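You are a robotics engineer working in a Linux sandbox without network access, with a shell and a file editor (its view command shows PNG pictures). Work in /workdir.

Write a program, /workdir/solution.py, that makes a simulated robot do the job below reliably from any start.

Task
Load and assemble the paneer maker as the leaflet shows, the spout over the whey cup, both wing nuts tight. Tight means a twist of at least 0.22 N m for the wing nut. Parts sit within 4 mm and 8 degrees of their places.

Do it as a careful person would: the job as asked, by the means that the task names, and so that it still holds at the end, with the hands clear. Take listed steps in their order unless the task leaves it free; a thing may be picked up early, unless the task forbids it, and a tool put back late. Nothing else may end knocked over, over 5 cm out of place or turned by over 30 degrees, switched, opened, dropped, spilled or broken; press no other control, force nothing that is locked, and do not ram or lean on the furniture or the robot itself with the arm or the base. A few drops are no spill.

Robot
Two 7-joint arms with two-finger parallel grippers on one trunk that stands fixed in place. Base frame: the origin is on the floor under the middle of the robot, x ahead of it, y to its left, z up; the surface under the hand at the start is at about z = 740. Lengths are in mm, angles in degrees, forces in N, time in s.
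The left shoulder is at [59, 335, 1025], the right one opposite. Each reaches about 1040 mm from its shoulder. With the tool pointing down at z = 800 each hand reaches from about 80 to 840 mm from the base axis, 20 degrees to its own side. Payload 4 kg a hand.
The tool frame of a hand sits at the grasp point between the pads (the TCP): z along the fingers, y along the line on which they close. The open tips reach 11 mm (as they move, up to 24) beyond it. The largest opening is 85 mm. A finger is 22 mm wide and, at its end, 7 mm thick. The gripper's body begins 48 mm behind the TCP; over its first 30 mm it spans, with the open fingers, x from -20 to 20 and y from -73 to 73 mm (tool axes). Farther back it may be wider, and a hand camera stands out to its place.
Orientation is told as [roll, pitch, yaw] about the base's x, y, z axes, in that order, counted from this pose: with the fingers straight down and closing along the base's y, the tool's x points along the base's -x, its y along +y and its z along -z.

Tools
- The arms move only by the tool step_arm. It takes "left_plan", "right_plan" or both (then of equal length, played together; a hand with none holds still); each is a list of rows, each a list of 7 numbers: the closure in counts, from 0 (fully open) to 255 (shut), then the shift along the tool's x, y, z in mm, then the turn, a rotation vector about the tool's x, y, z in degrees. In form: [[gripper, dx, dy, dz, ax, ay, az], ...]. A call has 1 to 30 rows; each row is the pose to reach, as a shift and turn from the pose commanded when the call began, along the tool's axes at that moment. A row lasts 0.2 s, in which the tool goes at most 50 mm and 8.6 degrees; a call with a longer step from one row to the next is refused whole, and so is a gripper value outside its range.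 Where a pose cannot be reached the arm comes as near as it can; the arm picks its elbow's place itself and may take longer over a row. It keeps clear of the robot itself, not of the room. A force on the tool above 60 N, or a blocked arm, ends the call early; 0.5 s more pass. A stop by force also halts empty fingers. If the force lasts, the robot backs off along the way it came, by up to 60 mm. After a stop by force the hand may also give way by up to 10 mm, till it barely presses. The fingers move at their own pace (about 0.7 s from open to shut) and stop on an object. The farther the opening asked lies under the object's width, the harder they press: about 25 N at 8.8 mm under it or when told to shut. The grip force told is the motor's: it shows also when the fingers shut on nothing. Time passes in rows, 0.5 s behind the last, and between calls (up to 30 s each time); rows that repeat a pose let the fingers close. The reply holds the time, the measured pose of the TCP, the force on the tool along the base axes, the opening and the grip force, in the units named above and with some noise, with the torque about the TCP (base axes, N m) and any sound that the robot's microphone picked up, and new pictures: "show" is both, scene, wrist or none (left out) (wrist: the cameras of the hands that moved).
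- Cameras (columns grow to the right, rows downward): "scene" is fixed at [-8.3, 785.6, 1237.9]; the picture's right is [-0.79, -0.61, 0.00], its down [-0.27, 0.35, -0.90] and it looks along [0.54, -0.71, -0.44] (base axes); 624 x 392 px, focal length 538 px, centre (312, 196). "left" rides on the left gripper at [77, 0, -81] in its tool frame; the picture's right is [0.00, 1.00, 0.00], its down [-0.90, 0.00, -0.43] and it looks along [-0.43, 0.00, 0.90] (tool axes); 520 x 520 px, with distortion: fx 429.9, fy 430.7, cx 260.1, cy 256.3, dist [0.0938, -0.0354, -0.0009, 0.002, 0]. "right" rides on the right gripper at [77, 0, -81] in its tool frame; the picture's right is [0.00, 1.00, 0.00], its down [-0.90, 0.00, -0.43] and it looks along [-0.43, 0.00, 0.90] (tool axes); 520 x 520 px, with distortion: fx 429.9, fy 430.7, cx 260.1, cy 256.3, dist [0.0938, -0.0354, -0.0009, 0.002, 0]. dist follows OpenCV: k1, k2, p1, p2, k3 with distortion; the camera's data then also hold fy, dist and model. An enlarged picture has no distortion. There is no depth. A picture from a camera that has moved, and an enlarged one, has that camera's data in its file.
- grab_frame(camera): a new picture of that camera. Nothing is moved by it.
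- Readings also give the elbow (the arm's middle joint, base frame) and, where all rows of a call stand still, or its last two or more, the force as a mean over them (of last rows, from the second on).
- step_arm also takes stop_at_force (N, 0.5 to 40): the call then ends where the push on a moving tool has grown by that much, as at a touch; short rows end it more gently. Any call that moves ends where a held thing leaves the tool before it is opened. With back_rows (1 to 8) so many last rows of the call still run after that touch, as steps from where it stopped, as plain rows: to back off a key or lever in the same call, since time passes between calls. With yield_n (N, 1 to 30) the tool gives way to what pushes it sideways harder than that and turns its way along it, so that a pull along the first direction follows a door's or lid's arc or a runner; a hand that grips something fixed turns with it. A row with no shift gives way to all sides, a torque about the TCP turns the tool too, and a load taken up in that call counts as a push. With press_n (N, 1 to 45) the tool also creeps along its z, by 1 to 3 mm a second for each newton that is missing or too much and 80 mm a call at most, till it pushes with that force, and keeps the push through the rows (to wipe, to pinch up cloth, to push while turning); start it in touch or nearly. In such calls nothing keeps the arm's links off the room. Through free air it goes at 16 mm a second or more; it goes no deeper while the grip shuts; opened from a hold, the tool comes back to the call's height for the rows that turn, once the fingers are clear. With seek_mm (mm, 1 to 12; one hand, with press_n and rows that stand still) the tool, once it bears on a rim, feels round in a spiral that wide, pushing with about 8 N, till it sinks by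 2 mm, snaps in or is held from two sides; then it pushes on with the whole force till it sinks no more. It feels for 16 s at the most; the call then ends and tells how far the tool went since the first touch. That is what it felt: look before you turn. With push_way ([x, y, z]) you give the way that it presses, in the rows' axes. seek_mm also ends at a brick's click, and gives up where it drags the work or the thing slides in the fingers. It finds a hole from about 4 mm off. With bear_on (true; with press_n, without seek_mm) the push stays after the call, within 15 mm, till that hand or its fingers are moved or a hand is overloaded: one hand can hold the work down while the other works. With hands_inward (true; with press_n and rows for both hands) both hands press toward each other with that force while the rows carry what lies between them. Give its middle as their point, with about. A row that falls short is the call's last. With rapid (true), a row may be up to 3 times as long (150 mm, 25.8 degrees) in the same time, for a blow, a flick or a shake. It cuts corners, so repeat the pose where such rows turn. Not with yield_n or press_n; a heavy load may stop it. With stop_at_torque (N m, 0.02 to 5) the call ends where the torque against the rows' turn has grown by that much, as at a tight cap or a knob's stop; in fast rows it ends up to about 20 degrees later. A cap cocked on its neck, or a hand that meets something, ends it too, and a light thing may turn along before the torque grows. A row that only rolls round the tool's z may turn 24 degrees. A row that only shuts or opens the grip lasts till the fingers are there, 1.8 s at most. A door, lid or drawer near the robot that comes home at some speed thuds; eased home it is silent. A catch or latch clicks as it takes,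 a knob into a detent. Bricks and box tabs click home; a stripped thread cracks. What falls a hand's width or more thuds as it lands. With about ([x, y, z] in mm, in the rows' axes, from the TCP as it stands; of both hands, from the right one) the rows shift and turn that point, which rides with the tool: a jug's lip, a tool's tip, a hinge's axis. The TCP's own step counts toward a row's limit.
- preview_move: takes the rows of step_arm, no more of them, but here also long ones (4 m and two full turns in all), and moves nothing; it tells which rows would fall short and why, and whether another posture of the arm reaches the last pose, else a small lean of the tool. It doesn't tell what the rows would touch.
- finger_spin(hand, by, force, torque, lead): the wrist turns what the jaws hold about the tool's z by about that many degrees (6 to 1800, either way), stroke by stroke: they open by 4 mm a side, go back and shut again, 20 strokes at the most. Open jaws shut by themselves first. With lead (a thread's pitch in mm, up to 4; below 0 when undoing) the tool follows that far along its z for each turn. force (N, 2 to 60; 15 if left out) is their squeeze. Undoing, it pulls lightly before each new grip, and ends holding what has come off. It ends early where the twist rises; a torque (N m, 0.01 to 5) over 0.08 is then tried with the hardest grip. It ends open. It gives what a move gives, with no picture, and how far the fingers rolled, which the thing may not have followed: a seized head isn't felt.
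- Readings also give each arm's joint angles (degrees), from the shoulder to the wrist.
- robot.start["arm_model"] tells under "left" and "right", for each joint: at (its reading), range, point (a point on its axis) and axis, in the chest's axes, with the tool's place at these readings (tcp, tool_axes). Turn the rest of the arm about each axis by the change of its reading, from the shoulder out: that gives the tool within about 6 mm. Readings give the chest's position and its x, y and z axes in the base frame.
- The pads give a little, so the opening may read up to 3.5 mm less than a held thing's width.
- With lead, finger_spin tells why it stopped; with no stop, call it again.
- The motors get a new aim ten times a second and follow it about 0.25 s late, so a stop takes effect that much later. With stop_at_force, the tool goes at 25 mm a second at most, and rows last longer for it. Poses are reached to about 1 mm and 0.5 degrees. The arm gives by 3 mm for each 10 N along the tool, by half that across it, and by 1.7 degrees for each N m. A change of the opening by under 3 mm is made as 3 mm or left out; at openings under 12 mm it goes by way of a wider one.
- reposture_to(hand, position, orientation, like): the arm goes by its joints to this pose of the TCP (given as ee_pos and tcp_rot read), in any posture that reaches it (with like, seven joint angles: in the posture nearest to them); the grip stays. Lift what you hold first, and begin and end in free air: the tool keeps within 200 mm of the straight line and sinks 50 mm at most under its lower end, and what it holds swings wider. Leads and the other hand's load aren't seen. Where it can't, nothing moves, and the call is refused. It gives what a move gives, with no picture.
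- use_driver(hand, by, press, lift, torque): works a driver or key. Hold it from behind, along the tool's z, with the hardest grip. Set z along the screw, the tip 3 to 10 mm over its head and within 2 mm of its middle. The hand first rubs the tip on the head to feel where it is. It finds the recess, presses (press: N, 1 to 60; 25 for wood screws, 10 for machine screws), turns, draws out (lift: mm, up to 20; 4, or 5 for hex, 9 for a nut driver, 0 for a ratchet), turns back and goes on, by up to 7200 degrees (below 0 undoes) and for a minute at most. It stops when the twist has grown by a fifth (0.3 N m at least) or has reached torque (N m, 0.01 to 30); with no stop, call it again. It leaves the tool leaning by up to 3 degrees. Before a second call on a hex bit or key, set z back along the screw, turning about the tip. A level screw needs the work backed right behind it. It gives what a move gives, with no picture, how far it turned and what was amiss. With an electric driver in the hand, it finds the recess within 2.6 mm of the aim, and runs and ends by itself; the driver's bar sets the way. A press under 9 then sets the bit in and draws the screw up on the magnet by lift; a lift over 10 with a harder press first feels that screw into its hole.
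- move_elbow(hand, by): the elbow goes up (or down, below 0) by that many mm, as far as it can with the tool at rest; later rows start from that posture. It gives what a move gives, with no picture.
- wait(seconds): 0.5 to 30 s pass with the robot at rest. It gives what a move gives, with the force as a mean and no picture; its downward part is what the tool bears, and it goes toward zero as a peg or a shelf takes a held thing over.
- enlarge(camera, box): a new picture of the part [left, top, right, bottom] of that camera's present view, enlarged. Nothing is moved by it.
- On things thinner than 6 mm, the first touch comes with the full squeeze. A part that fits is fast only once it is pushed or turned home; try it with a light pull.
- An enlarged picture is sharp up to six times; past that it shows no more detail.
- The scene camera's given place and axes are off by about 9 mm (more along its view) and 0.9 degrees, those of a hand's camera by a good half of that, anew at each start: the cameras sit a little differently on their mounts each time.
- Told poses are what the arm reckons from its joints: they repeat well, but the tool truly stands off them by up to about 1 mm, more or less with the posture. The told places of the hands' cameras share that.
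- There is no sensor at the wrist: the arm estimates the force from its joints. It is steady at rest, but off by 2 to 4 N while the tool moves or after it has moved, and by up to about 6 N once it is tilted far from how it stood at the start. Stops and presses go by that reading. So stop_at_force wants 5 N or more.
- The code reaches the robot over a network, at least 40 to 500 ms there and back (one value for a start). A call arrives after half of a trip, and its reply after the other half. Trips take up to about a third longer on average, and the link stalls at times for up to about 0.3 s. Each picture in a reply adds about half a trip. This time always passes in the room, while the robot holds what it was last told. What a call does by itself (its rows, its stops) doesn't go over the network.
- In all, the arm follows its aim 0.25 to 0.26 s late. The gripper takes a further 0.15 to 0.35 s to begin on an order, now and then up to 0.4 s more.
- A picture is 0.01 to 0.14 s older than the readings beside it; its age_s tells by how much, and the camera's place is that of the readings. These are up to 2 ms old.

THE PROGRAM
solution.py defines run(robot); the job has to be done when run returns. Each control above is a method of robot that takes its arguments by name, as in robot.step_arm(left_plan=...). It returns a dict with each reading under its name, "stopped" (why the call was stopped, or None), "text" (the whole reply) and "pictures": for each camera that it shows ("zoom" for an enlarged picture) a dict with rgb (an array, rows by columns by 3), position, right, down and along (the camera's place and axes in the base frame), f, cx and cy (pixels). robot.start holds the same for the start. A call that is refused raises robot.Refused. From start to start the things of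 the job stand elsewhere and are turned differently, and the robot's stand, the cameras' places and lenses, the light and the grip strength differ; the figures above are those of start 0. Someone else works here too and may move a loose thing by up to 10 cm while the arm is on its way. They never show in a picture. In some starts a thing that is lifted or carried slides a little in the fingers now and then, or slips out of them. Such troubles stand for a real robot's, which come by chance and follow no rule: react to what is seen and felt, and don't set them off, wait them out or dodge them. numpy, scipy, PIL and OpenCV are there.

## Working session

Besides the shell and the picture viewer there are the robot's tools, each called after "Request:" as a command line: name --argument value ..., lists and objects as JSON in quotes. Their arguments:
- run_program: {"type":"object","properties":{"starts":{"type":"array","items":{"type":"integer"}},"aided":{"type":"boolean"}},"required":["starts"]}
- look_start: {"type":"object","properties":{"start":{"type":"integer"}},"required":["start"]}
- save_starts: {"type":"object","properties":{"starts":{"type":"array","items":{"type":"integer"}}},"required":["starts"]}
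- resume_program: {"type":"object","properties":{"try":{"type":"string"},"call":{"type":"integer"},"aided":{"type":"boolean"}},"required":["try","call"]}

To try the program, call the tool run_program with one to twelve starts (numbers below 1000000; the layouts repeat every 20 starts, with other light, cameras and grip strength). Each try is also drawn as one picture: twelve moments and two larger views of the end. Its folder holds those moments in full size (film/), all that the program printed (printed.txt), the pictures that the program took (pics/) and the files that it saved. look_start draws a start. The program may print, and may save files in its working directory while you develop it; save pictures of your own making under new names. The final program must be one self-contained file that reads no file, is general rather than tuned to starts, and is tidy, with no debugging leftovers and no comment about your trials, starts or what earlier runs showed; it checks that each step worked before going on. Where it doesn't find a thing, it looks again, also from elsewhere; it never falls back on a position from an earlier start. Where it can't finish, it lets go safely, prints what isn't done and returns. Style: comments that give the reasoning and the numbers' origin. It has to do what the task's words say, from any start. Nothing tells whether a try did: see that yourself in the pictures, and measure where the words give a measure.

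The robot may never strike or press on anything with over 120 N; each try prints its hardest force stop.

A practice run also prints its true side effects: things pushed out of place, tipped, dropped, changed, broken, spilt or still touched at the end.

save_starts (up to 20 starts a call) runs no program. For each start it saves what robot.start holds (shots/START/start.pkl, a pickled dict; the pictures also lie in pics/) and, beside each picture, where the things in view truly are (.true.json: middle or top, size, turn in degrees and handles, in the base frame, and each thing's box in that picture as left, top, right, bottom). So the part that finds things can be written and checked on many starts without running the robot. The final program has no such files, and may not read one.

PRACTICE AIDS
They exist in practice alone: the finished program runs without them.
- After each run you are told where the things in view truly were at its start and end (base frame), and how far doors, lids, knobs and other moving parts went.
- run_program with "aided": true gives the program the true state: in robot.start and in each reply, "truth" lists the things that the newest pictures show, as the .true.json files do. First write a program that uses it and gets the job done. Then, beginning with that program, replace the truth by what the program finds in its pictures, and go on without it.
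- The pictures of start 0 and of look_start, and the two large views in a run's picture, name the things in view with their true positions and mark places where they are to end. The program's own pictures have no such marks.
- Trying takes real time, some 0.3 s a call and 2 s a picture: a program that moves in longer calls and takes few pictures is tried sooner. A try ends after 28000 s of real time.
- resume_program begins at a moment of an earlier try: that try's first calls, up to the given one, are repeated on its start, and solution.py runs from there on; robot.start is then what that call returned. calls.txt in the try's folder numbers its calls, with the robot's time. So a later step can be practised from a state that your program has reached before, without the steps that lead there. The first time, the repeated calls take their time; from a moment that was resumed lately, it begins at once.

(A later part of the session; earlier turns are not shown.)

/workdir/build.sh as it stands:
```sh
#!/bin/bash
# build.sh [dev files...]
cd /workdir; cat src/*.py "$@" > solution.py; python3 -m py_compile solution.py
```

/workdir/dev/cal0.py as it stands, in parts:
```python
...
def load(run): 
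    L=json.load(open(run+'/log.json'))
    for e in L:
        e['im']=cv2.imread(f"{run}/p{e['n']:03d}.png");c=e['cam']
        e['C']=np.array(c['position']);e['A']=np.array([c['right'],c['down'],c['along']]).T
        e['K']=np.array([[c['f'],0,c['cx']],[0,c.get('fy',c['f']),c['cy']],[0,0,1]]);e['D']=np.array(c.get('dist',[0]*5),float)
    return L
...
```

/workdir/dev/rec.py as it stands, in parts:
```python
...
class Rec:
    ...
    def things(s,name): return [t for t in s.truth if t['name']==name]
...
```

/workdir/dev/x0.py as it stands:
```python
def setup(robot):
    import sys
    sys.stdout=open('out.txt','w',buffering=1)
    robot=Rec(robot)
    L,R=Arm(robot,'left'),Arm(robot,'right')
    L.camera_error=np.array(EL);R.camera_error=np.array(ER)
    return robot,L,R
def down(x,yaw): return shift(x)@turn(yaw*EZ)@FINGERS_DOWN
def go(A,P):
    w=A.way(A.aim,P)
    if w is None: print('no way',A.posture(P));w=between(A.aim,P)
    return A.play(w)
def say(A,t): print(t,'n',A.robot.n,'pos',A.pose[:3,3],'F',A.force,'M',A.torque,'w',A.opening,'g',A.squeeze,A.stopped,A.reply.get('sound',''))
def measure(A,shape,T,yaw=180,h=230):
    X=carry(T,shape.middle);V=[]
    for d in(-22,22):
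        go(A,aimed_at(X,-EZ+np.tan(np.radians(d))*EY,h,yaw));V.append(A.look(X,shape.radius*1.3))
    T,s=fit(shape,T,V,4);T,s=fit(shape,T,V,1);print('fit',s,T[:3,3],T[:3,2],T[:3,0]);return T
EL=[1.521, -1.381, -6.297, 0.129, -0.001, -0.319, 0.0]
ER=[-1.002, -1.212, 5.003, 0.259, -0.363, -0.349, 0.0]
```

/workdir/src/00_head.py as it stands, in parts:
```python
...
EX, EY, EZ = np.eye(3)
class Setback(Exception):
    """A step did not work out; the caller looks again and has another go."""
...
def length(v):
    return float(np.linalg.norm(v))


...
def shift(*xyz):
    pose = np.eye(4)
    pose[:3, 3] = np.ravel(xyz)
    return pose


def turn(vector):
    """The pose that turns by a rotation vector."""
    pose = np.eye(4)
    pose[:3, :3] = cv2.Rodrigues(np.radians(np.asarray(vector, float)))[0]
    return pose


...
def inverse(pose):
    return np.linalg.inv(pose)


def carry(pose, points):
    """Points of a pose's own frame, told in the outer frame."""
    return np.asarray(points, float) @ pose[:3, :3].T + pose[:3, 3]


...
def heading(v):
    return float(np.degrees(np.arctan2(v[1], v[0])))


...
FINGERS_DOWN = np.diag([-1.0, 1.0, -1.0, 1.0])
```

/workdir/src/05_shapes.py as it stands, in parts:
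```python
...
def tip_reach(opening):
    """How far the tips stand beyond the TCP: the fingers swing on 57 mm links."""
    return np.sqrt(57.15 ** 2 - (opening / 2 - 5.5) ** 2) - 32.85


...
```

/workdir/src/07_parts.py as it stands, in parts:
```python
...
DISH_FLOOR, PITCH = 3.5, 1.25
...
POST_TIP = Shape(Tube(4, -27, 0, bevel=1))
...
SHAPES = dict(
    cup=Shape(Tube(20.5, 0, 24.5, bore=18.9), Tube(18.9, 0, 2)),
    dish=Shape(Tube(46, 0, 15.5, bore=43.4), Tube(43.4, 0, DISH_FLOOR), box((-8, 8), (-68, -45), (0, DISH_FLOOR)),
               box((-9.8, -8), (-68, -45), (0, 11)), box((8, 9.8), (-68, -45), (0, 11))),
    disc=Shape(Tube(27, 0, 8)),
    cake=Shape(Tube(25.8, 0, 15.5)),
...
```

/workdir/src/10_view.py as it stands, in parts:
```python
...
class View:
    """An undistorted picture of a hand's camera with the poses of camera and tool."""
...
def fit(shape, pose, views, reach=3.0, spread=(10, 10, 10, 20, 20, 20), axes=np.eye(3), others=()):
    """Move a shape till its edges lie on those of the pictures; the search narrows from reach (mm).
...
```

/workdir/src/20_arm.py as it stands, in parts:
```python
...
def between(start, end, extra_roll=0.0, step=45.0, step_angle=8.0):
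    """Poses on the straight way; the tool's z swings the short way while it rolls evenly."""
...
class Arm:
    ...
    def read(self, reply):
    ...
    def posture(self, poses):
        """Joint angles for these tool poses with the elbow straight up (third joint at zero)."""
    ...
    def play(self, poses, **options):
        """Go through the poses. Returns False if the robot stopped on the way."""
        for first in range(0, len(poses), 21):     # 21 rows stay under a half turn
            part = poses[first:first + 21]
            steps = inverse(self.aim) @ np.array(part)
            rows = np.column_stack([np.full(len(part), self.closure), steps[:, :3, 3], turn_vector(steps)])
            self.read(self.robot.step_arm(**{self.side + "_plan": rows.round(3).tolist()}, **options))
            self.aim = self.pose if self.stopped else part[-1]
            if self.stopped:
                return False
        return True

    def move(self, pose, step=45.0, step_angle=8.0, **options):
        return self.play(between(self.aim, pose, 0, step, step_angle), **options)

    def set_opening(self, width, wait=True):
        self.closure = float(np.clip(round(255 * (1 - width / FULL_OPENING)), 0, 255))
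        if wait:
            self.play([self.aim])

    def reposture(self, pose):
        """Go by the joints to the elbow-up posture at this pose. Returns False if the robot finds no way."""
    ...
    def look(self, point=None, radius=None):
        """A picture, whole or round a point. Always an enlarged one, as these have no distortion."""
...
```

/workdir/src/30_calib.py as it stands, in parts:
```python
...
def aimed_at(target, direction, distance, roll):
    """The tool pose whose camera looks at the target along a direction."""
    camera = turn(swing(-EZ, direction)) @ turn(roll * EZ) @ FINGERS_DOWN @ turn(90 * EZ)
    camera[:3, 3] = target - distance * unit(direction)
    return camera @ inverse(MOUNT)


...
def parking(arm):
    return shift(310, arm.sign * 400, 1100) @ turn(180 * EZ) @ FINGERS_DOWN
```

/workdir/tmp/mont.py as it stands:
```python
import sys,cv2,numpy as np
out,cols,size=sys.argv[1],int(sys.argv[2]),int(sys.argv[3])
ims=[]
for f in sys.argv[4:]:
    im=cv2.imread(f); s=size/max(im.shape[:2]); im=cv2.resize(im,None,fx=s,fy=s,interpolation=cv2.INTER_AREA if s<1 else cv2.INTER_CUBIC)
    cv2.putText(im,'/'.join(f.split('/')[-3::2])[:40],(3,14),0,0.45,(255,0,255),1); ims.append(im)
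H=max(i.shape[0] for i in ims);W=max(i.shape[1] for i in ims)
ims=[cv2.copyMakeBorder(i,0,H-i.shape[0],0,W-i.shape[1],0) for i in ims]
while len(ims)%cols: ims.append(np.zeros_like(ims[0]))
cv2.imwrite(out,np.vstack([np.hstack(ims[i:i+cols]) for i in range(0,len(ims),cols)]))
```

```bash
cd /workdir && sed -n '27,34p;43,48p' runs/011_start0/calls_full.txt | cut -c1-620; cat > dev/x1.py <<'E'
def run(robot):
    robot,L,R=setup(robot)
    A=R;N=SHAPES['nut']
    A.move(shift(0,0,60)@A.aim)
    V=[]
    for d in([0,-.4,-1],[-.4,0,-1]):
        go(A,aimed_at(np.array([430,-290,760.]),d,230,180));V.append(A.look(np.array([430,-290,760.]),32))
    T,s=max([fit(N,shift(429,-291,749)@turn(a*EZ),V,5) for a in range(0,180,20)],key=lambda r:r[1]);print(s,T)
    yaw=heading(T[:,0])+90
    yaw=min((yaw,yaw+180),key=lambda y:abs(A.posture(down(T[:3,3],y))[0,6]))
    G=down(T[:3,3]+[-.8,0,1+5+tip_reach(40)],yaw)
    A.set_opening(52);go(A,shift(0,0,40)@G);A.move(G,step=10);A.set_opening(0);say(A,'shut');A.move(shift(0,0,270)@G)
    H=inverse(G)@T
    v=A.look(carry(A.pose@H,N.middle),35);T2,s=fit(N,v.tool@H,[v],3);print(s,H,inverse(v.tool)@T2)
    H=inverse(v.tool)@T2
    B=shift(469.4,31.8,738.7)@turn(169.4*EZ)@shift(0,-.9,0)
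    tip=carry(B,[80,26,212]);V=[]
    for y in(140,240):
        go(A,down(tip+[0,0,75],y));V.append(A.look(tip-10*EZ,25))
    P,s=fit(POST_TIP,shift(tip),V,3,(5,5,5,.01,.01,.01));print(s,tip,P[:3,3]);tip=P[:3,3]
    U=shift(tip)@turn(heading((A.aim@H)[:,0])*EZ)
    A.move(shift(0,0,3)@U@inverse(H))
    for i in range(2):
        v=A.look(tip,30);d=(U@inverse(H))[:3,3]-v.tool[:3,3];print(d);d[2]=0
        A.move(shift(d)@A.aim)
    A.move(shift(0,0,-14)@A.aim,step=.7,stop_at_force=6);say(A,'touch');v=A.look(tip,30);print((v.tool@H)[:3,3]-tip)
    A.set_opening(50);A.look(tip,30);robot.wait(seconds=3);A.look(tip,30)
    for i in range(5):
        A.read(robot.finger_spin(hand='right',by=-1*0+(360 if i==0 else 1800),lead=1.25,force=15,torque=0.3));print(A.reply['text']);v=A.look(tip,30);print((v.tool@H)[:3,3]-tip);print(robot.things('wing nut'))
E
./build.sh dev/rec.py dev/x0.py dev/x1.py
```

```text
## 27 step_arm {'right_plan': (5, [75.0, -96.628, -77.504, 28.569, -21.634, 25.184, -4.895])} => t: 58.1 | ee_pos: [333.1, -212.9, 871.4] | tcp_rot: [24.0, 23.4, -169.9] | wrist_force: [0.0, -0.6, 1.6] | ft_torque: [0.07, 0.19, 0.02] | gripper_width: 60.0 | gripper_force: 0.1 | joint angles: [83.6, 21.4, 33.3, 138.6, 44.6, 31.4, -87.2]
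## 28 enlarge {'camera': 'right', 'box': [212, 211, 316, 315]} => 5.01 times; it has an f, cx and cy of its own
## 29 step_arm {'right_plan': (6, [75.0, -14.951, 85.958, 31.346, 39.714, -0.0, 18.942])} => t: 60.6 | ee_pos: [333.8, -228.7, 871.8] | tcp_rot: [15.7, 25.4, -172.9] | wrist_force: [1.1, 1.5, 1.6] | ft_torque: [-0.31, 0.23, -0.14] | gripper_width: 60.0 | gripper_force: 0.0 | joint angles: [67.1, 14.0, 19.7, 144.9, 62.3, 27.0, -102.4] | right hand out of reach, approached as far as the arm can: row 2 (row 2: joint 4 at its end (1 is at the shoulder); short by 15.0 mm and 7.0 degrees)
## 30 enlarge {'camera': 'right', 'box': [214, 216, 320, 321]} => 4.91 times; it has an f, cx and cy of its own
## 31 step_arm {'right_plan': (1, [99.0, -0.0, 0.0, 0.0, 0.0, 0.0, 0.0])} => t: 63.0 | ee_pos: [333.7, -228.7, 871.6] | tcp_rot: [15.7, 25.3, -172.9] | wrist_force: [1.1, 1.5, 1.7] | mean force: [1.06, 1.51, 1.7] | ft_torque: [-0.32, 0.25, -0.15] | gripper_width: 52.0 | gripper_force: 0.0 | joint angles: [67.1, 14.1, 19.7, 144.9, 62.2, 27.0, -102.4]
## 32 step_arm {'right_plan': (13, [99.0, 12.279, -23.683, 39.322, 28.501, 10.772, -92.557])} => t: 66.6 | ee_pos: [362.2, -212.4, 836.9] | tcp_rot: [14.2, 7.5, -77.2] | wrist_force: [1.5, 0.4, 1.7] | ft_torque: [-0.2, 0.24, 0.08] | gripper_width: 52.0 | gripper_force: 0.0 | joint angles: [-21.7, 25.0, -46.5, 139.3, 59.7, 14.3, 25.1]
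## 33 step_arm {'right_plan': (2, [99.0, -47.625, -20.33, 47.101, -0.0, -0.0, -0.0])} => t: 69.3 | ee_pos: [363.0, -253.9, 780.5] | tcp_rot: [14.0, 7.7, -77.4] | wrist_force: [-0.9, 2.1, 2.6] | ft_torque: [-0.55, -0.01, 0.05] | gripper_width: 52.0 | gripper_force: 0.0 | joint angles: [12.3, 29.6, 10.1, 144.8, 64.8, -16.0, 32.1]
## 34 step_arm {'right_plan': (5, [99.0, -6.804, -2.904, 6.729, -0.0, -0.0, -0.0]), 'stop_at_force': 8} => t: 71.1 | ee_pos: [362.8, -256.1, 778.3] | tcp_rot: [13.9, 7.7, -77.4] | wrist_force: [-0.5, 0.9, 3.1] | ft_torque: [-0.42, -0.1, -0.01] | gripper_width: 52.0 | gripper_force: 0.0 | joint angles: [7.6, 29.9, 4.5, 144.7, 58.0, -13.8, 39.3] | stopped in row 4 (right hand): the force on the tool changed by as much as was asked; the commanded pose now lies on the row's line, as far along as the tool got
## 43 step_arm {'right_plan': (1, [90.0, -0.0, -0.0, -0.0, -0.0, 0.0, 0.0])} => t: 88.6 | ee_pos: [436.8, -308.2, 777.7] | tcp_rot: [-8.6, -34.9, 119.6] | wrist_force: [-0.1, 0.2, 3.6] | mean force: [-0.05, 0.14, 3.65] | ft_torque: [-0.29, -0.2, 0.25] | gripper_width: 55.6 | gripper_force: 0.1 | joint angles: [13.0, 59.4, 53.3, 107.3, 115.3, -85.9, -168.5]
## 44 step_arm {'right_plan': (5, [90.0, -55.374, -11.523, -78.091, 0.052, -0.129, 0.31])} => t: 90.6 | ee_pos: [436.0, -307.6, 874.1] | tcp_rot: [-8.6, -34.8, 119.6] | wrist_force: [-0.4, 1.3, 1.5] | ft_torque: [-0.2, -0.17, 0.15] | gripper_width: 55.6 | gripper_force: 0.0 | joint angles: [17.9, 50.0, 62.5, 105.5, 122.6, -94.6, -175.2]
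## 45 step_arm {'right_plan': (13, [90.0, -62.218, 10.741, 43.237, -33.013, 61.265, -66.905])} => t: 94.7 | ee_pos: [395.7, -243.5, 873.6] | tcp_rot: [23.9, 23.8, -170.1] | wrist_force: [2.3, -0.2, 3.7] | ft_torque: [0.03, 0.5, -0.27] | gripper_width: 55.6 | gripper_force: 0.1 | joint angles: [98.3, 60.0, 96.9, 136.7, 117.2, -39.8, -139.6]
## 46 enlarge {'camera': 'right', 'box': [214, 214, 317, 317]} => 5.06 times; it has an f, cx and cy of its own
## 47 step_arm {'right_plan': (6, [90.0, -14.951, 85.958, 31.346, 39.714, -0.0, 18.942])} => t: 97.0 | ee_pos: [395.4, -270.1, 873.7] | tcp_rot: [10.3, 26.6, -175.6] | wrist_force: [-1.2, 1.0, -0.6] | ft_torque: [-0.34, -0.14, -0.14] | gripper_width: 55.6 | gripper_force: 0.2 | joint angles: [88.2, 36.2, 88.4, 144.9, 99.6, -24.0, -113.8] | right hand out of reach, approached as far as the arm can: row 2 (row 2: joint 4 at its end (1 is at the shoulder); short by 4.0 mm and 2.0 degrees)
## 48 enlarge {'camera': 'right', 'box': [213, 217, 320, 324]} => 4.87 times; it has an f, cx and cy of its own
```

Request:
resume_program --try "011_start0" --call 48 --aided true

```text
start 0: the program ran to its end; ended at 161 s after 36 calls; force stops 0; side effects: none; picture: runs/012_start0/film.png
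truly, at the start (base frame, mm): paneer maker base middle [468.0, 32.0, 846.0], turned 169.0 degrees; drip dish middle [606.0, 411.0, 759.0], turned -40.0 degrees; whey cup middle [344.0, -166.0, 762.0], turned 71.0 degrees; drain disc middle [378.0, 370.0, 754.0], turned 103.0 degrees; cake of curd middle [474.0, 343.0, 758.0], turned -72.0 degrees; drain disc middle [474.0, 450.0, 754.0], turned -84.0 degrees; cake of curd middle [369.0, 218.0, 758.0], turned 9.0 degrees; cheese hoop middle [561.0, 238.0, 781.0], turned 23.0 degrees; follower middle [451.0, 232.0, 768.0], turned 13.0 degrees; press bar middle [580.0, -236.0, 757.0], turned -76.0 degrees; spring seat middle [319.0, -354.0, 750.0], turned 89.0 degrees; press spring middle [399.0, -175.0, 765.0], turned 130.0 degrees; thick washer middle [477.0, -172.0, 752.0], turned 149.0 degrees; spring seat middle [464.0, -231.0, 754.0], turned -19.0 degrees; press spring middle [512.0, -289.0, 765.0], turned 164.0 degrees; thick washer middle [510.0, -348.0, 752.0], turned -173.0 degrees
truly, at the end (base frame, mm): paneer maker base middle [459.0, 52.0, 846.0], turned 160.0 degrees; drip dish middle [606.0, 411.0, 759.0], turned -40.0 degrees; whey cup middle [344.0, -166.0, 762.0], turned 71.0 degrees; drain disc middle [378.0, 370.0, 754.0], turned 103.0 degrees; cake of curd middle [474.0, 343.0, 758.0], turned -72.0 degrees; drain disc middle [474.0, 450.0, 754.0], turned -84.0 degrees; cake of curd middle [369.0, 218.0, 758.0], turned 9.0 degrees; cheese hoop middle [561.0, 238.0, 781.0], turned 23.0 degrees; follower middle [451.0, 232.0, 768.0], turned 13.0 degrees; press bar middle [580.0, -236.0, 757.0], turned -76.0 degrees; spring seat middle [319.0, -354.0, 750.0], turned 89.0 degrees; press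 spring middle [399.0, -175.0, 765.0], turned 130.0 degrees; thick washer middle [477.0, -172.0, 752.0], turned 149.0 degrees; spring seat middle [464.0, -231.0, 754.0], turned -19.0 degrees; wing nut middle [332.0, -301.0, 758.0], turned -135.0 degrees; wing nut middle [434.0, -300.0, 760.0], turned -145.0 degrees
```

```bash
cd /workdir && d=$(ls -d runs/012*); cat $d/out.txt | grep -v '^left\|^chest\|^right_[j]\|^right_el'; python3 tmp/mont.py tmp/a.png 6 330 $(ls $d/pics/*zoom*.png)
```

```text
0.05655716235872945 [[   0.99   -0.15   -0.01  432.68]
 [   0.15    0.99   -0.04 -290.66]
 [   0.02    0.04    1.    751.58]
 [   0.      0.      0.      1.  ]]
shut n 9 pos [ 431.6 -291.   802.5] F [-1.1  2.5  2.5] M [-0.4  -0.15  0.13] w 0.0 g 20.8 None 
0.15393169682184624 [[-0.   -1.    0.04  0.12]
 [-1.    0.    0.02 -0.79]
 [-0.02 -0.04 -1.   28.43]
 [ 0.    0.    0.    1.  ]] [[ 0.05 -0.97  0.23 -4.67]
 [-1.   -0.03  0.09 -2.29]
 [-0.08 -0.24 -0.97 34.09]
 [ 0.    0.    0.    1.  ]]
0.0 [386.15  21.84 950.7 ] [386.15  21.84 950.7 ]
[  9.66 188.14  85.98]
[-29.52   3.17  83.39]
touch n 21 pos [384.2  23.3 887.5] F [-0.5  1.9  2.7] M [-0.5   0.02  0.07] w 0.0 g 20.3 None 
[  2.01   3.8  -97.95]
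t: 147.0
right_ee_pos: [384.2, 22.2, 887.3]
right_tcp_rot: [5.7, 14.5, -129.1]
right_wrist_force: [0.0, 2.0, 2.2]
right_mean force: [0.05, 1.93, 2.2]
right_ft_torque: [-0.3, 0.06, -0.02]
right_gripper_width: 0.0
right_gripper_force: 17.8
fingers rolled: 0.0
strokes: 0
stopped: the jaws are shut, and hold nothing
[  1.91   3.02 -98.17]
[]
t: 150.4
right_ee_pos: [384.2, 22.2, 887.3]
right_tcp_rot: [5.7, 14.5, -129.1]
right_wrist_force: [0.1, 1.9, 2.2]
right_mean force: [0.04, 1.92, 2.21]
right_ft_torque: [-0.29, 0.07, -0.03]
right_gripper_width: 0.0
right_gripper_force: 17.9
fingers rolled: 0.0
strokes: 0
stopped: the jaws are shut, and hold nothing
[  1.91   3.02 -98.07]
[]
t: 153.6
right_ee_pos: [384.2, 22.3, 887.3]
right_tcp_rot: [5.7, 14.5, -129.1]
right_wrist_force: [0.0, 1.9, 2.3]
right_mean force: [0.06, 1.92, 2.22]
right_ft_torque: [-0.29, 0.03, -0.01]
right_gripper_width: 0.0
right_gripper_force: 17.0
fingers rolled: 0.0
strokes: 0
stopped: the jaws are shut, and hold nothing
[  1.91   3.02 -98.17]
[]
t: 157.1
right_ee_pos: [384.2, 22.2, 887.3]
right_tcp_rot: [5.7, 14.5, -129.1]
right_wrist_force: [0.1, 1.9, 2.2]
right_mean force: [0.08, 1.91, 2.21]
right_ft_torque: [-0.28, 0.06, -0.02]
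right_gripper_width: 0.0
right_gripper_force: 17.7
fingers rolled: 0.0
strokes: 0
stopped: the jaws are shut, and hold nothing
[  1.91   3.02 -98.17]
[]
t: 160.3
right_ee_pos: [384.2, 22.2, 887.3]
right_tcp_rot: [5.7, 14.5, -129.1]
right_wrist_force: [0.1, 1.9, 2.2]
right_mean force: [0.11, 1.88, 2.21]
right_ft_torque: [-0.27, 0.06, -0.03]
right_gripper_width: 0.0
right_gripper_force: 17.7
fingers rolled: 0.0
strokes: 0
stopped: the jaws are shut, and hold nothing
[  1.91   3.02 -98.07]
[]
```

View /workdir/tmp/a.png

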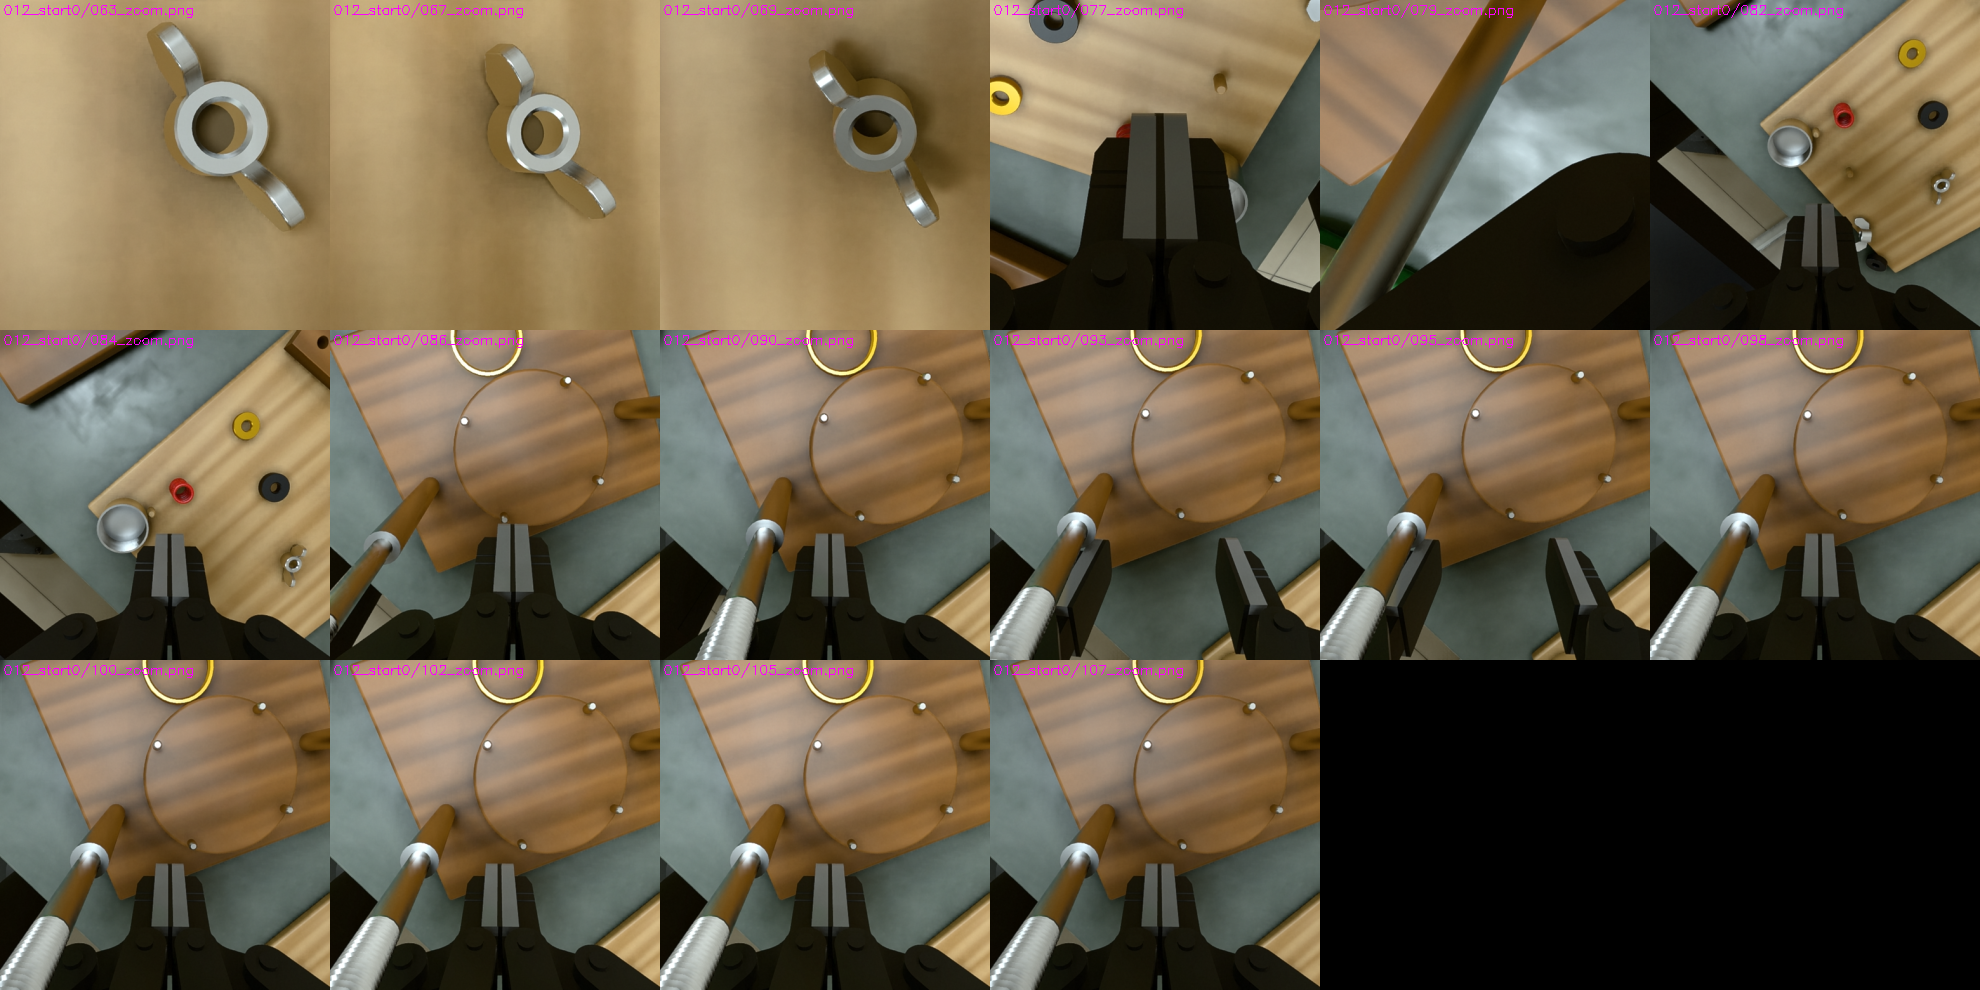

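```bash
cd /workdir && python3 - <<'E'
s=open('src/20_arm.py').read()
s=s.replace("""            self.aim = self.pose if self.stopped else part[-1]
            if self.stopped:""","""            miss = inverse(part[-1]) @ self.pose
            if not self.stopped and (length(miss[:3, 3]) > 6 or "out of reach" in self.reply["text"]):
                self.stopped = "fell short"
            self.aim = self.pose if self.stopped else part[-1]
            if self.stopped:""")
open('src/20_arm.py','w').write(s)
s=open('dev/x1.py').read()
s=s.replace("A.move(shift(0,0,60)@A.aim)","A.move(shift(0,0,120)@A.aim);A.reposture(down([430,-290,950],150))")
s=s.replace("np.array([430,-290,760.])","np.array([434,-300,760.])").replace("shift(429,-291,749)","shift(435,-300,749)").replace("([0,-.4,-1],[-.4,0,-1])","([-.2,-.4,-1],[-.5,0.1,-1])")
open('dev/x1.py','w').write(s)
s=open('dev/x0.py').read()
s=s.replace("print('no way',A.posture(P));w=between(A.aim,P)","print('no way',A.posture(P));raise Setback()").replace("    return A.play(w)","    assert A.play(w),A.stopped")
open('dev/x0.py','w').write(s)
E
./build.sh dev/rec.py dev/x0.py dev/x1.py
```

```text
(no output)
```

Request:
resume_program --try "011_start0" --call 48 --aided true

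```text
start 0: the program ran to its end; ended at 377 s after 37 calls; force stops 0; side effects: none; picture: runs/013_start0/film.png
truly, at the start (base frame, mm): paneer maker base middle [468.0, 32.0, 846.0], turned 169.0 degrees; drip dish middle [606.0, 411.0, 759.0], turned -40.0 degrees; whey cup middle [344.0, -166.0, 762.0], turned 71.0 degrees; drain disc middle [378.0, 370.0, 754.0], turned 103.0 degrees; cake of curd middle [474.0, 343.0, 758.0], turned -72.0 degrees; drain disc middle [474.0, 450.0, 754.0], turned -84.0 degrees; cake of curd middle [369.0, 218.0, 758.0], turned 9.0 degrees; cheese hoop middle [561.0, 238.0, 781.0], turned 23.0 degrees; follower middle [451.0, 232.0, 768.0], turned 13.0 degrees; press bar middle [580.0, -236.0, 757.0], turned -76.0 degrees; spring seat middle [319.0, -354.0, 750.0], turned 89.0 degrees; press spring middle [399.0, -175.0, 765.0], turned 130.0 degrees; thick washer middle [477.0, -172.0, 752.0], turned 149.0 degrees; spring seat middle [464.0, -231.0, 754.0], turned -19.0 degrees; press spring middle [512.0, -289.0, 765.0], turned 164.0 degrees; thick washer middle [510.0, -348.0, 752.0], turned -173.0 degrees
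truly, at the end (base frame, mm): paneer maker base middle [467.0, 23.0, 846.0], turned 163.0 degrees; drip dish middle [606.0, 411.0, 759.0], turned -40.0 degrees; whey cup middle [344.0, -166.0, 762.0], turned 71.0 degrees; drain disc middle [378.0, 370.0, 754.0], turned 103.0 degrees; cake of curd middle [474.0, 343.0, 758.0], turned -72.0 degrees; drain disc middle [474.0, 450.0, 754.0], turned -84.0 degrees; cake of curd middle [369.0, 218.0, 758.0], turned 9.0 degrees; cheese hoop middle [561.0, 238.0, 781.0], turned 23.0 degrees; follower middle [451.0, 232.0, 768.0], turned 13.0 degrees; press bar middle [580.0, -236.0, 757.0], turned -76.0 degrees; spring seat middle [319.0, -354.0, 750.0], turned 89.0 degrees; press spring middle [399.0, -175.0, 765.0], turned 130.0 degrees; spring seat middle [464.0, -231.0, 754.0], turned -19.0 degrees; press spring middle [512.0, -289.0, 765.0], turned 164.0 degrees; thick washer middle [510.0, -348.0, 752.0], turned -173.0 degrees; wing nut middle [332.0, -301.0, 758.0], turned -135.0 degrees
```

```bash
cd /workdir && d=$(ls -d runs/013*); cat $d/out.txt | grep -v '^left\|^chest\|^right_[j]\|^right_el' | tr '\n' '|'; python3 tmp/mont.py tmp/a.png 6 330 $(ls $d/pics/*zoom*.png)
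```

```text
0.4066698096809659 [[   0.82   -0.57    0.01  435.18]| [   0.57    0.82    0.   -299.67]| [  -0.01    0.      1.    748.87]| [   0.      0.      0.      1.  ]]|shut n 10 pos [ 434.3 -299.8  777.5] F [-1.2  0.8  2.6] M [-0.15 -0.12  0.12] w 39.6 g 24.4 None |0.4647668000757728 [[-0.   -1.    0.    0.46]| [-1.   -0.   -0.01 -0.66]| [ 0.01 -0.   -1.   28.43]| [ 0.    0.    0.    1.  ]] [[-0.01 -1.    0.01 -0.26]| [-1.    0.01 -0.01  0.18]| [ 0.01 -0.01 -1.   28.69]| [ 0.    0.    0.    1.  ]]|0.5455750671246065 [386.15  21.84 950.7 ] [385.82  21.97 949.96]|[-0.85  0.25 -3.16]|[-0.22 -0.51 -2.9 ]|touch n 22 pos [384.8  21.6 970.8] F [0.5 1.4 2. ] M [-0.15  0.12  0.1 ] w 39.6 g 23.8 stopped in row 20 (right hand): the force on the tool changed by as much as was asked; the commanded pose now lies on the row's line, as far along as the tool got |[-0.3  -0.54 -7.99]|t: 178.5|right_ee_pos: [384.1, 20.8, 971.0]|right_tcp_rot: [0.4, -0.6, 60.2]|right_wrist_force: [0.8, -0.5, 1.0]|right_mean force: [0.76, 0.04, 1.11]|right_ft_torque: [0.06, 0.17, 0.08]|right_gripper_width: 58.5|right_gripper_force: 0.0|fingers rolled: 360.0|strokes: 3|[-0.64 -0.3  -8.16]|[]|t: 243.7|right_ee_pos: [384.4, 21.3, 969.6]|right_tcp_rot: [0.5, -0.7, 19.9]|right_wrist_force: [-0.3, 1.0, 2.6]|right_mean force: [-0.44, 0.52, 2.86]|right_ft_torque: [-0.25, -0.14, 0.05]|right_gripper_width: 58.5|right_gripper_force: 0.0|fingers rolled: 760.0|strokes: 5|[ 0.38  0.13 -9.23]|[]|t: 307.9|right_ee_pos: [382.5, 20.4, 967.7]|right_tcp_rot: [0.0, -0.8, 19.6]|right_wrist_force: [1.5, 0.6, 1.1]|right_mean force: [1.55, 0.64, 1.08]|right_ft_torque: [-0.01, 0.33, 0.04]|right_gripper_width: 58.8|right_gripper_force: 0.0|fingers rolled: 720.0|strokes: 5|[ -1.75  -1.09 -11.12]|[]|t: 360.4|right_ee_pos: [382.9, 20.4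, 964.1]|right_tcp_rot: [-0.4, 1.0, -160.5]|right_wrist_force: [-0.1, 1.8, 3.1]|right_mean force: [-0.17, 1.82, 3.06]|right_ft_torque: [-0.4, 0.03, 0.08]|right_gripper_width: 14.8|right_gripper_force: 24.7|fingers rolled: 360.0|strokes: 3|stopped: the grip shut on nothing|[ -1.76  -1.36 -15.11]|[]|t: 376.3|right_ee_pos: [382.5, 20.5, 964.2]|right_tcp_rot: [-1.3, 0.0, 118.3]|right_wrist_force: [0.2, 0.6, 2.0]|right_mean force: [0.86, 1.19, 1.75]|right_ft_torque: [-0.07, 0.17, -0.02]|right_gripper_width: 23.1|right_gripper_force: 0.1|fingers rolled: 71.0|strokes: 3|stopped: the twist at the wrist rose to the torque asked for|[ -2.08  -0.77 -14.98]|[]|
```

View /workdir/tmp/a.png

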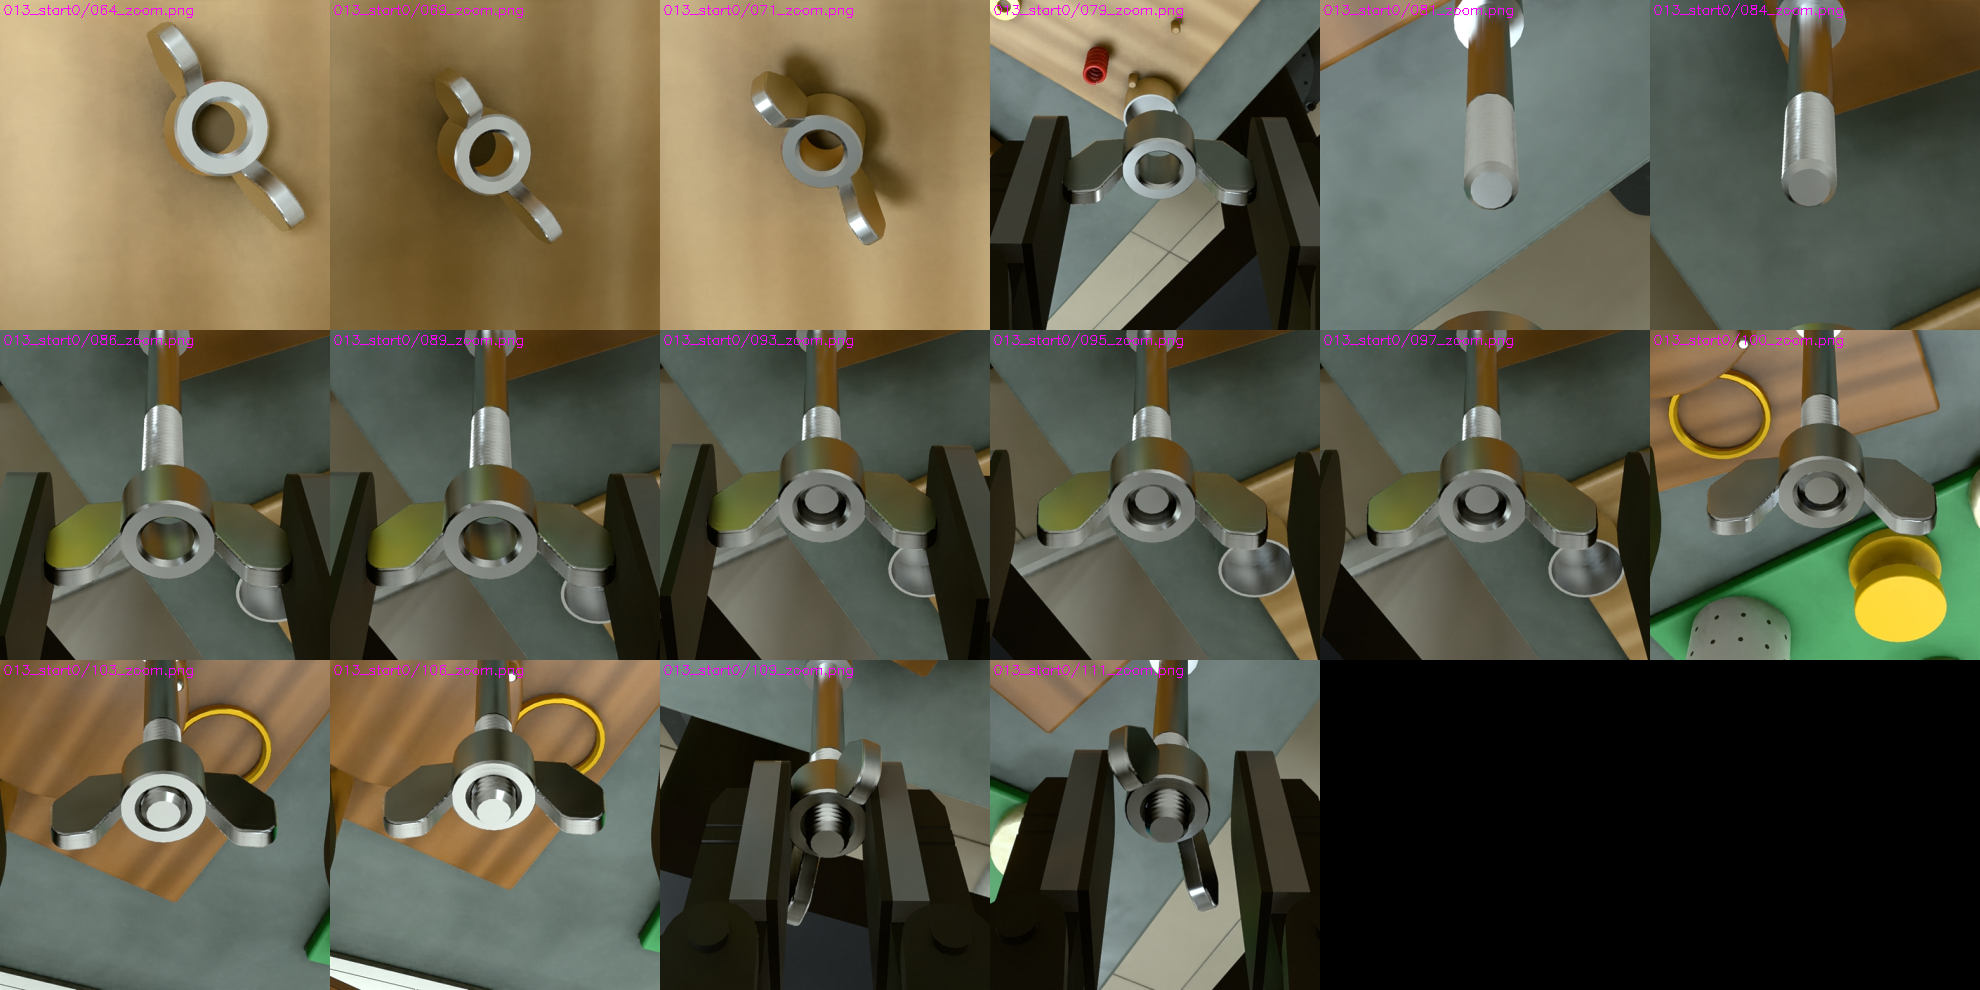

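```bash
cd /workdir
cat > dev/x2.py <<'E'
def run(robot):
    robot,L,R=setup(robot)
    for A in (L,R):
        P=A.aim.copy();P[2,3]=1120;A.move(P);A.reposture(parking(A))
    A=L;X=np.array([474,343,758.])
    A.set_opening(66);G=down([474,343,753+tip_reach(52)],180)
    go(A,shift(0,0,60)@G);A.move(G,step=10)
    for w in(53,52.3,52,51.6,51.3,51,50.6,50.3,50,49,47):
        A.set_opening(w);A.play([A.aim]*2);say(A,'ask %s'%w);A.move(shift(0,0,5)@G);A.look(X,45);print(robot.things('cake of curd')[0]);A.move(G,step=2);A.set_opening(60)
    A.set_opening(0);A.play([A.aim]*5);say(A,'shut');A.look(X,45);A.set_opening(70);A.look(X,45);print(robot.things('cake of curd')[0])
    A.move(shift(0,0,120)@G)
    D=np.array(%s);D[:3,3]-=[.2,-.4,1.2]
    A.set_opening(16)
    G=D@shift(0,44.7,DISH_FLOOR+1.5+24)@FINGERS_DOWN
    G=min((G,G@turn(180*EZ)),key=lambda g:abs(A.posture(g)[0,6]))
    go(A,shift(0,0,120)@G);A.move(G@shift(0,0,-20));A.move(G,step=3,stop_at_force=8);A.look();A.set_opening(0);say(A,'dish');A.look();A.move(shift(0,0,60)@G,step=10);A.look();print(robot.things('drip dish'));robot.wait(seconds=20);A.look();print(robot.things('drip dish'))
    A.move(G,step=5,stop_at_force=6);A.set_opening(16);A.move(shift(0,0,100)@G)
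E
python3 - <<'E'
import pickle
s=open('/workdir/dev/x2.py').read().replace('np.array(%s)','np.array(%s)'%pickle.load(open('/workdir/tmp/T_dish.pkl','rb')).tolist());open('/workdir/dev/x2.py','w').write(s)
E
./build.sh dev/rec.py dev/x0.py dev/x2.py
```

```text
(no output)
```

Request:
run_program --starts '[0]' --aided true

```text
start 0: the program ran to its end; ended at 169 s after 93 calls; force stops 0; side effects: pp curd0 broken; picture: runs/014_start0/film.png
truly, at the start (base frame, mm): paneer maker base middle [468.0, 32.0, 846.0], turned 169.0 degrees; drip dish middle [606.0, 411.0, 759.0], turned -40.0 degrees; whey cup middle [344.0, -166.0, 762.0], turned 71.0 degrees; drain disc middle [378.0, 370.0, 754.0], turned 103.0 degrees; cake of curd middle [474.0, 343.0, 758.0], turned -72.0 degrees; drain disc middle [474.0, 450.0, 754.0], turned -84.0 degrees; cake of curd middle [369.0, 218.0, 758.0], turned 9.0 degrees; cheese hoop middle [561.0, 238.0, 781.0], turned 23.0 degrees; follower middle [451.0, 232.0, 768.0], turned 13.0 degrees; press bar middle [580.0, -236.0, 757.0], turned -76.0 degrees; spring seat middle [319.0, -354.0, 750.0], turned 89.0 degrees; press spring middle [399.0, -175.0, 765.0], turned 130.0 degrees; thick washer middle [477.0, -172.0, 752.0], turned 149.0 degrees; spring seat middle [464.0, -231.0, 754.0], turned -19.0 degrees; press spring middle [512.0, -289.0, 765.0], turned 164.0 degrees; thick washer middle [510.0, -348.0, 752.0], turned -173.0 degrees
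truly, at the end (base frame, mm): paneer maker base middle [468.0, 32.0, 846.0], turned 169.0 degrees; drip dish middle [607.0, 412.0, 758.0], turned -40.0 degrees; whey cup middle [344.0, -166.0, 762.0], turned 71.0 degrees; drain disc middle [378.0, 370.0, 754.0], turned 103.0 degrees; cake of curd middle [475.0, 344.0, 758.0], turned -73.0 degrees; drain disc middle [474.0, 450.0, 754.0], turned -84.0 degrees; cake of curd middle [369.0, 218.0, 758.0], turned 9.0 degrees; cheese hoop middle [561.0, 238.0, 781.0], turned 23.0 degrees; follower middle [451.0, 232.0, 768.0], turned 13.0 degrees; press bar middle [580.0, -236.0, 757.0], turned -76.0 degrees; spring seat middle [319.0, -354.0, 750.0], turned 89.0 degrees; press spring middle [399.0, -175.0, 765.0], turned 130.0 degrees; thick washer middle [477.0, -172.0, 752.0], turned 149.0 degrees; wing nut middle [330.0, -303.0, 758.0], turned -135.0 degrees; wing nut middle [367.0, -259.0, 758.0], turned 1.0 degrees; curd board middle [471.0, 327.0, 745.0], turned -88.0 degrees
```

```bash
cd /workdir && d=$(ls -d runs/014*); cat $d/out.txt | cut -c1-200; python3 tmp/mont.py tmp/a.png 4 330 $(ls $d/pics/*zoom*.png | tail -n 8)
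```

```text
ask 53 n 9 pos [474.4 343.2 773.4] F [ 0.5  1.9 -0.5] M [-0.35  0.01  0.3 ] w 53.2 g 0.1 None 
{'name': 'cake of curd', 'centre': [474.0, 343.0, 758.0], 'size': [52.0, 52.0, 16.0], 'yaw': -72.0, 'tilt': 0, 'foot_top_z': [750.0, 766.0]}
ask 52.3 n 15 pos [474.  343.2 773.4] F [ 0.8  1.6 -0.6] M [0.03 0.06 0.06] w 52.4 g 0.0 None 
{'name': 'cake of curd', 'centre': [474.0, 343.0, 758.0], 'size': [52.0, 52.0, 16.0], 'yaw': -72.0, 'tilt': 0, 'foot_top_z': [750.0, 766.0]}
ask 52 n 21 pos [474.3 342.9 773.4] F [1.8 0.8 0.2] M [-0.16  0.08 -0.01] w 52.4 g 0.1 None 
{'name': 'cake of curd', 'centre': [474.0, 343.0, 758.0], 'size': [52.0, 52.0, 16.0], 'yaw': -72.0, 'tilt': 0, 'foot_top_z': [750.0, 766.0]}
ask 51.6 n 27 pos [473.9 343.1 773.1] F [2.7 1.6 0. ] M [-0.26  0.36  0.11] w 51.2 g 0.3 None 
{'name': 'cake of curd', 'centre': [474.0, 344.0, 758.0], 'size': [52.0, 52.0, 16.0], 'yaw': -73.0, 'tilt': 0, 'foot_top_z': [750.0, 766.0]}
ask 51.3 n 33 pos [474.3 343.1 773.3] F [3.7 2.7 1.3] M [-0.35  0.5   0.09] w 51.2 g 0.1 None 
{'name': 'cake of curd', 'centre': [474.0, 344.0, 758.0], 'size': [52.0, 52.0, 16.0], 'yaw': -73.0, 'tilt': 0, 'foot_top_z': [750.0, 766.0]}
ask 51 n 39 pos [474.3 343.  773.4] F [3.8 2.7 0.6] M [-0.29  0.55  0.11] w 51.2 g 0.0 None 
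{'name': 'cake of curd', 'centre': [474.0, 344.0, 758.0], 'size': [52.0, 52.0, 16.0], 'yaw': -73.0, 'tilt': 0, 'foot_top_z': [750.0, 766.0]}
ask 50.6 n 45 pos [474.1 343.1 773.8] F [4.4 2.6 2.3] M [-0.2   0.51  0.08] w 50.8 g 0.6 None 
{'name': 'cake of curd', 'centre': [474.0, 344.0, 763.0], 'size': [52.0, 52.0, 16.0], 'yaw': -73.0, 'tilt': 0, 'foot_top_z': [755.0, 771.0]}
ask 50.3 n 51 pos [473.9 343.1 773.9] F [3.1 2.6 1.3] M [-0.32  0.24  0.03] w 50.8 g 0.8 None 
{'name': 'cake of curd', 'centre': [474.0, 344.0, 763.0], 'size': [52.0, 52.0, 16.0], 'yaw': -73.0, 'tilt': 0, 'foot_top_z': [755.0, 771.0]}
ask 50 n 57 pos [474.  343.2 773.3] F [2.8 2.7 1.6] M [-0.47  0.2   0.02] w 50.3 g 0.4 None 
{'name': 'cake of curd', 'centre': [473.0, 344.0, 763.0], 'size': [52.0, 52.0, 16.0], 'yaw': -73.0, 'tilt': 0, 'foot_top_z': [755.0, 771.0]}
ask 49 n 63 pos [473.3 343.1 774.1] F [ 2.   1.1 -0.3] M [-0.15  0.11  0.12] w 49.6 g 1.0 None 
{'name': 'cake of curd', 'centre': [474.0, 344.0, 762.0], 'size': [52.0, 52.0, 16.0], 'yaw': -73.0, 'tilt': 0, 'foot_top_z': [754.0, 770.0]}
ask 47 n 69 pos [474.3 343.3 773.7] F [1.3 1.8 0. ] M [-0.22  0.02 -0.05] w 47.9 g 2.4 None 
{'name': 'cake of curd', 'centre': [474.0, 344.0, 762.0], 'size': [52.0, 52.0, 16.0], 'yaw': -73.0, 'tilt': 0, 'foot_top_z': [754.0, 770.0]}
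shut n 75 pos [474.6 342.8 776.2] F [0.8 1.1 7.8] M [0.1  0.02 0.09] w 30.4 g 21.9 None 
{'name': 'cake of curd', 'centre': [475.0, 344.0, 758.0], 'size': [52.0, 52.0, 16.0], 'yaw': -73.0, 'tilt': 0, 'foot_top_z': [750.0, 766.0]}
dish n 85 pos [645.1 452.9 772. ] F [ 3.  -0.6  2.2] M [0.06 0.16 0.11] w 3.6 g 21.1 None 
[{'name': 'drip dish', 'centre': [607.0, 412.0, 819.0], 'size': [92.0, 114.0, 16.0], 'yaw': -40.0, 'tilt': 11, 'foot_top_z': [797.0, 841.0]}]
[{'name': 'drip dish', 'centre': [607.0, 412.0, 818.0], 'size': [92.0, 114.0, 16.0], 'yaw': -40.0, 'tilt': 11, 'foot_top_z': [797.0, 840.0]}]
```

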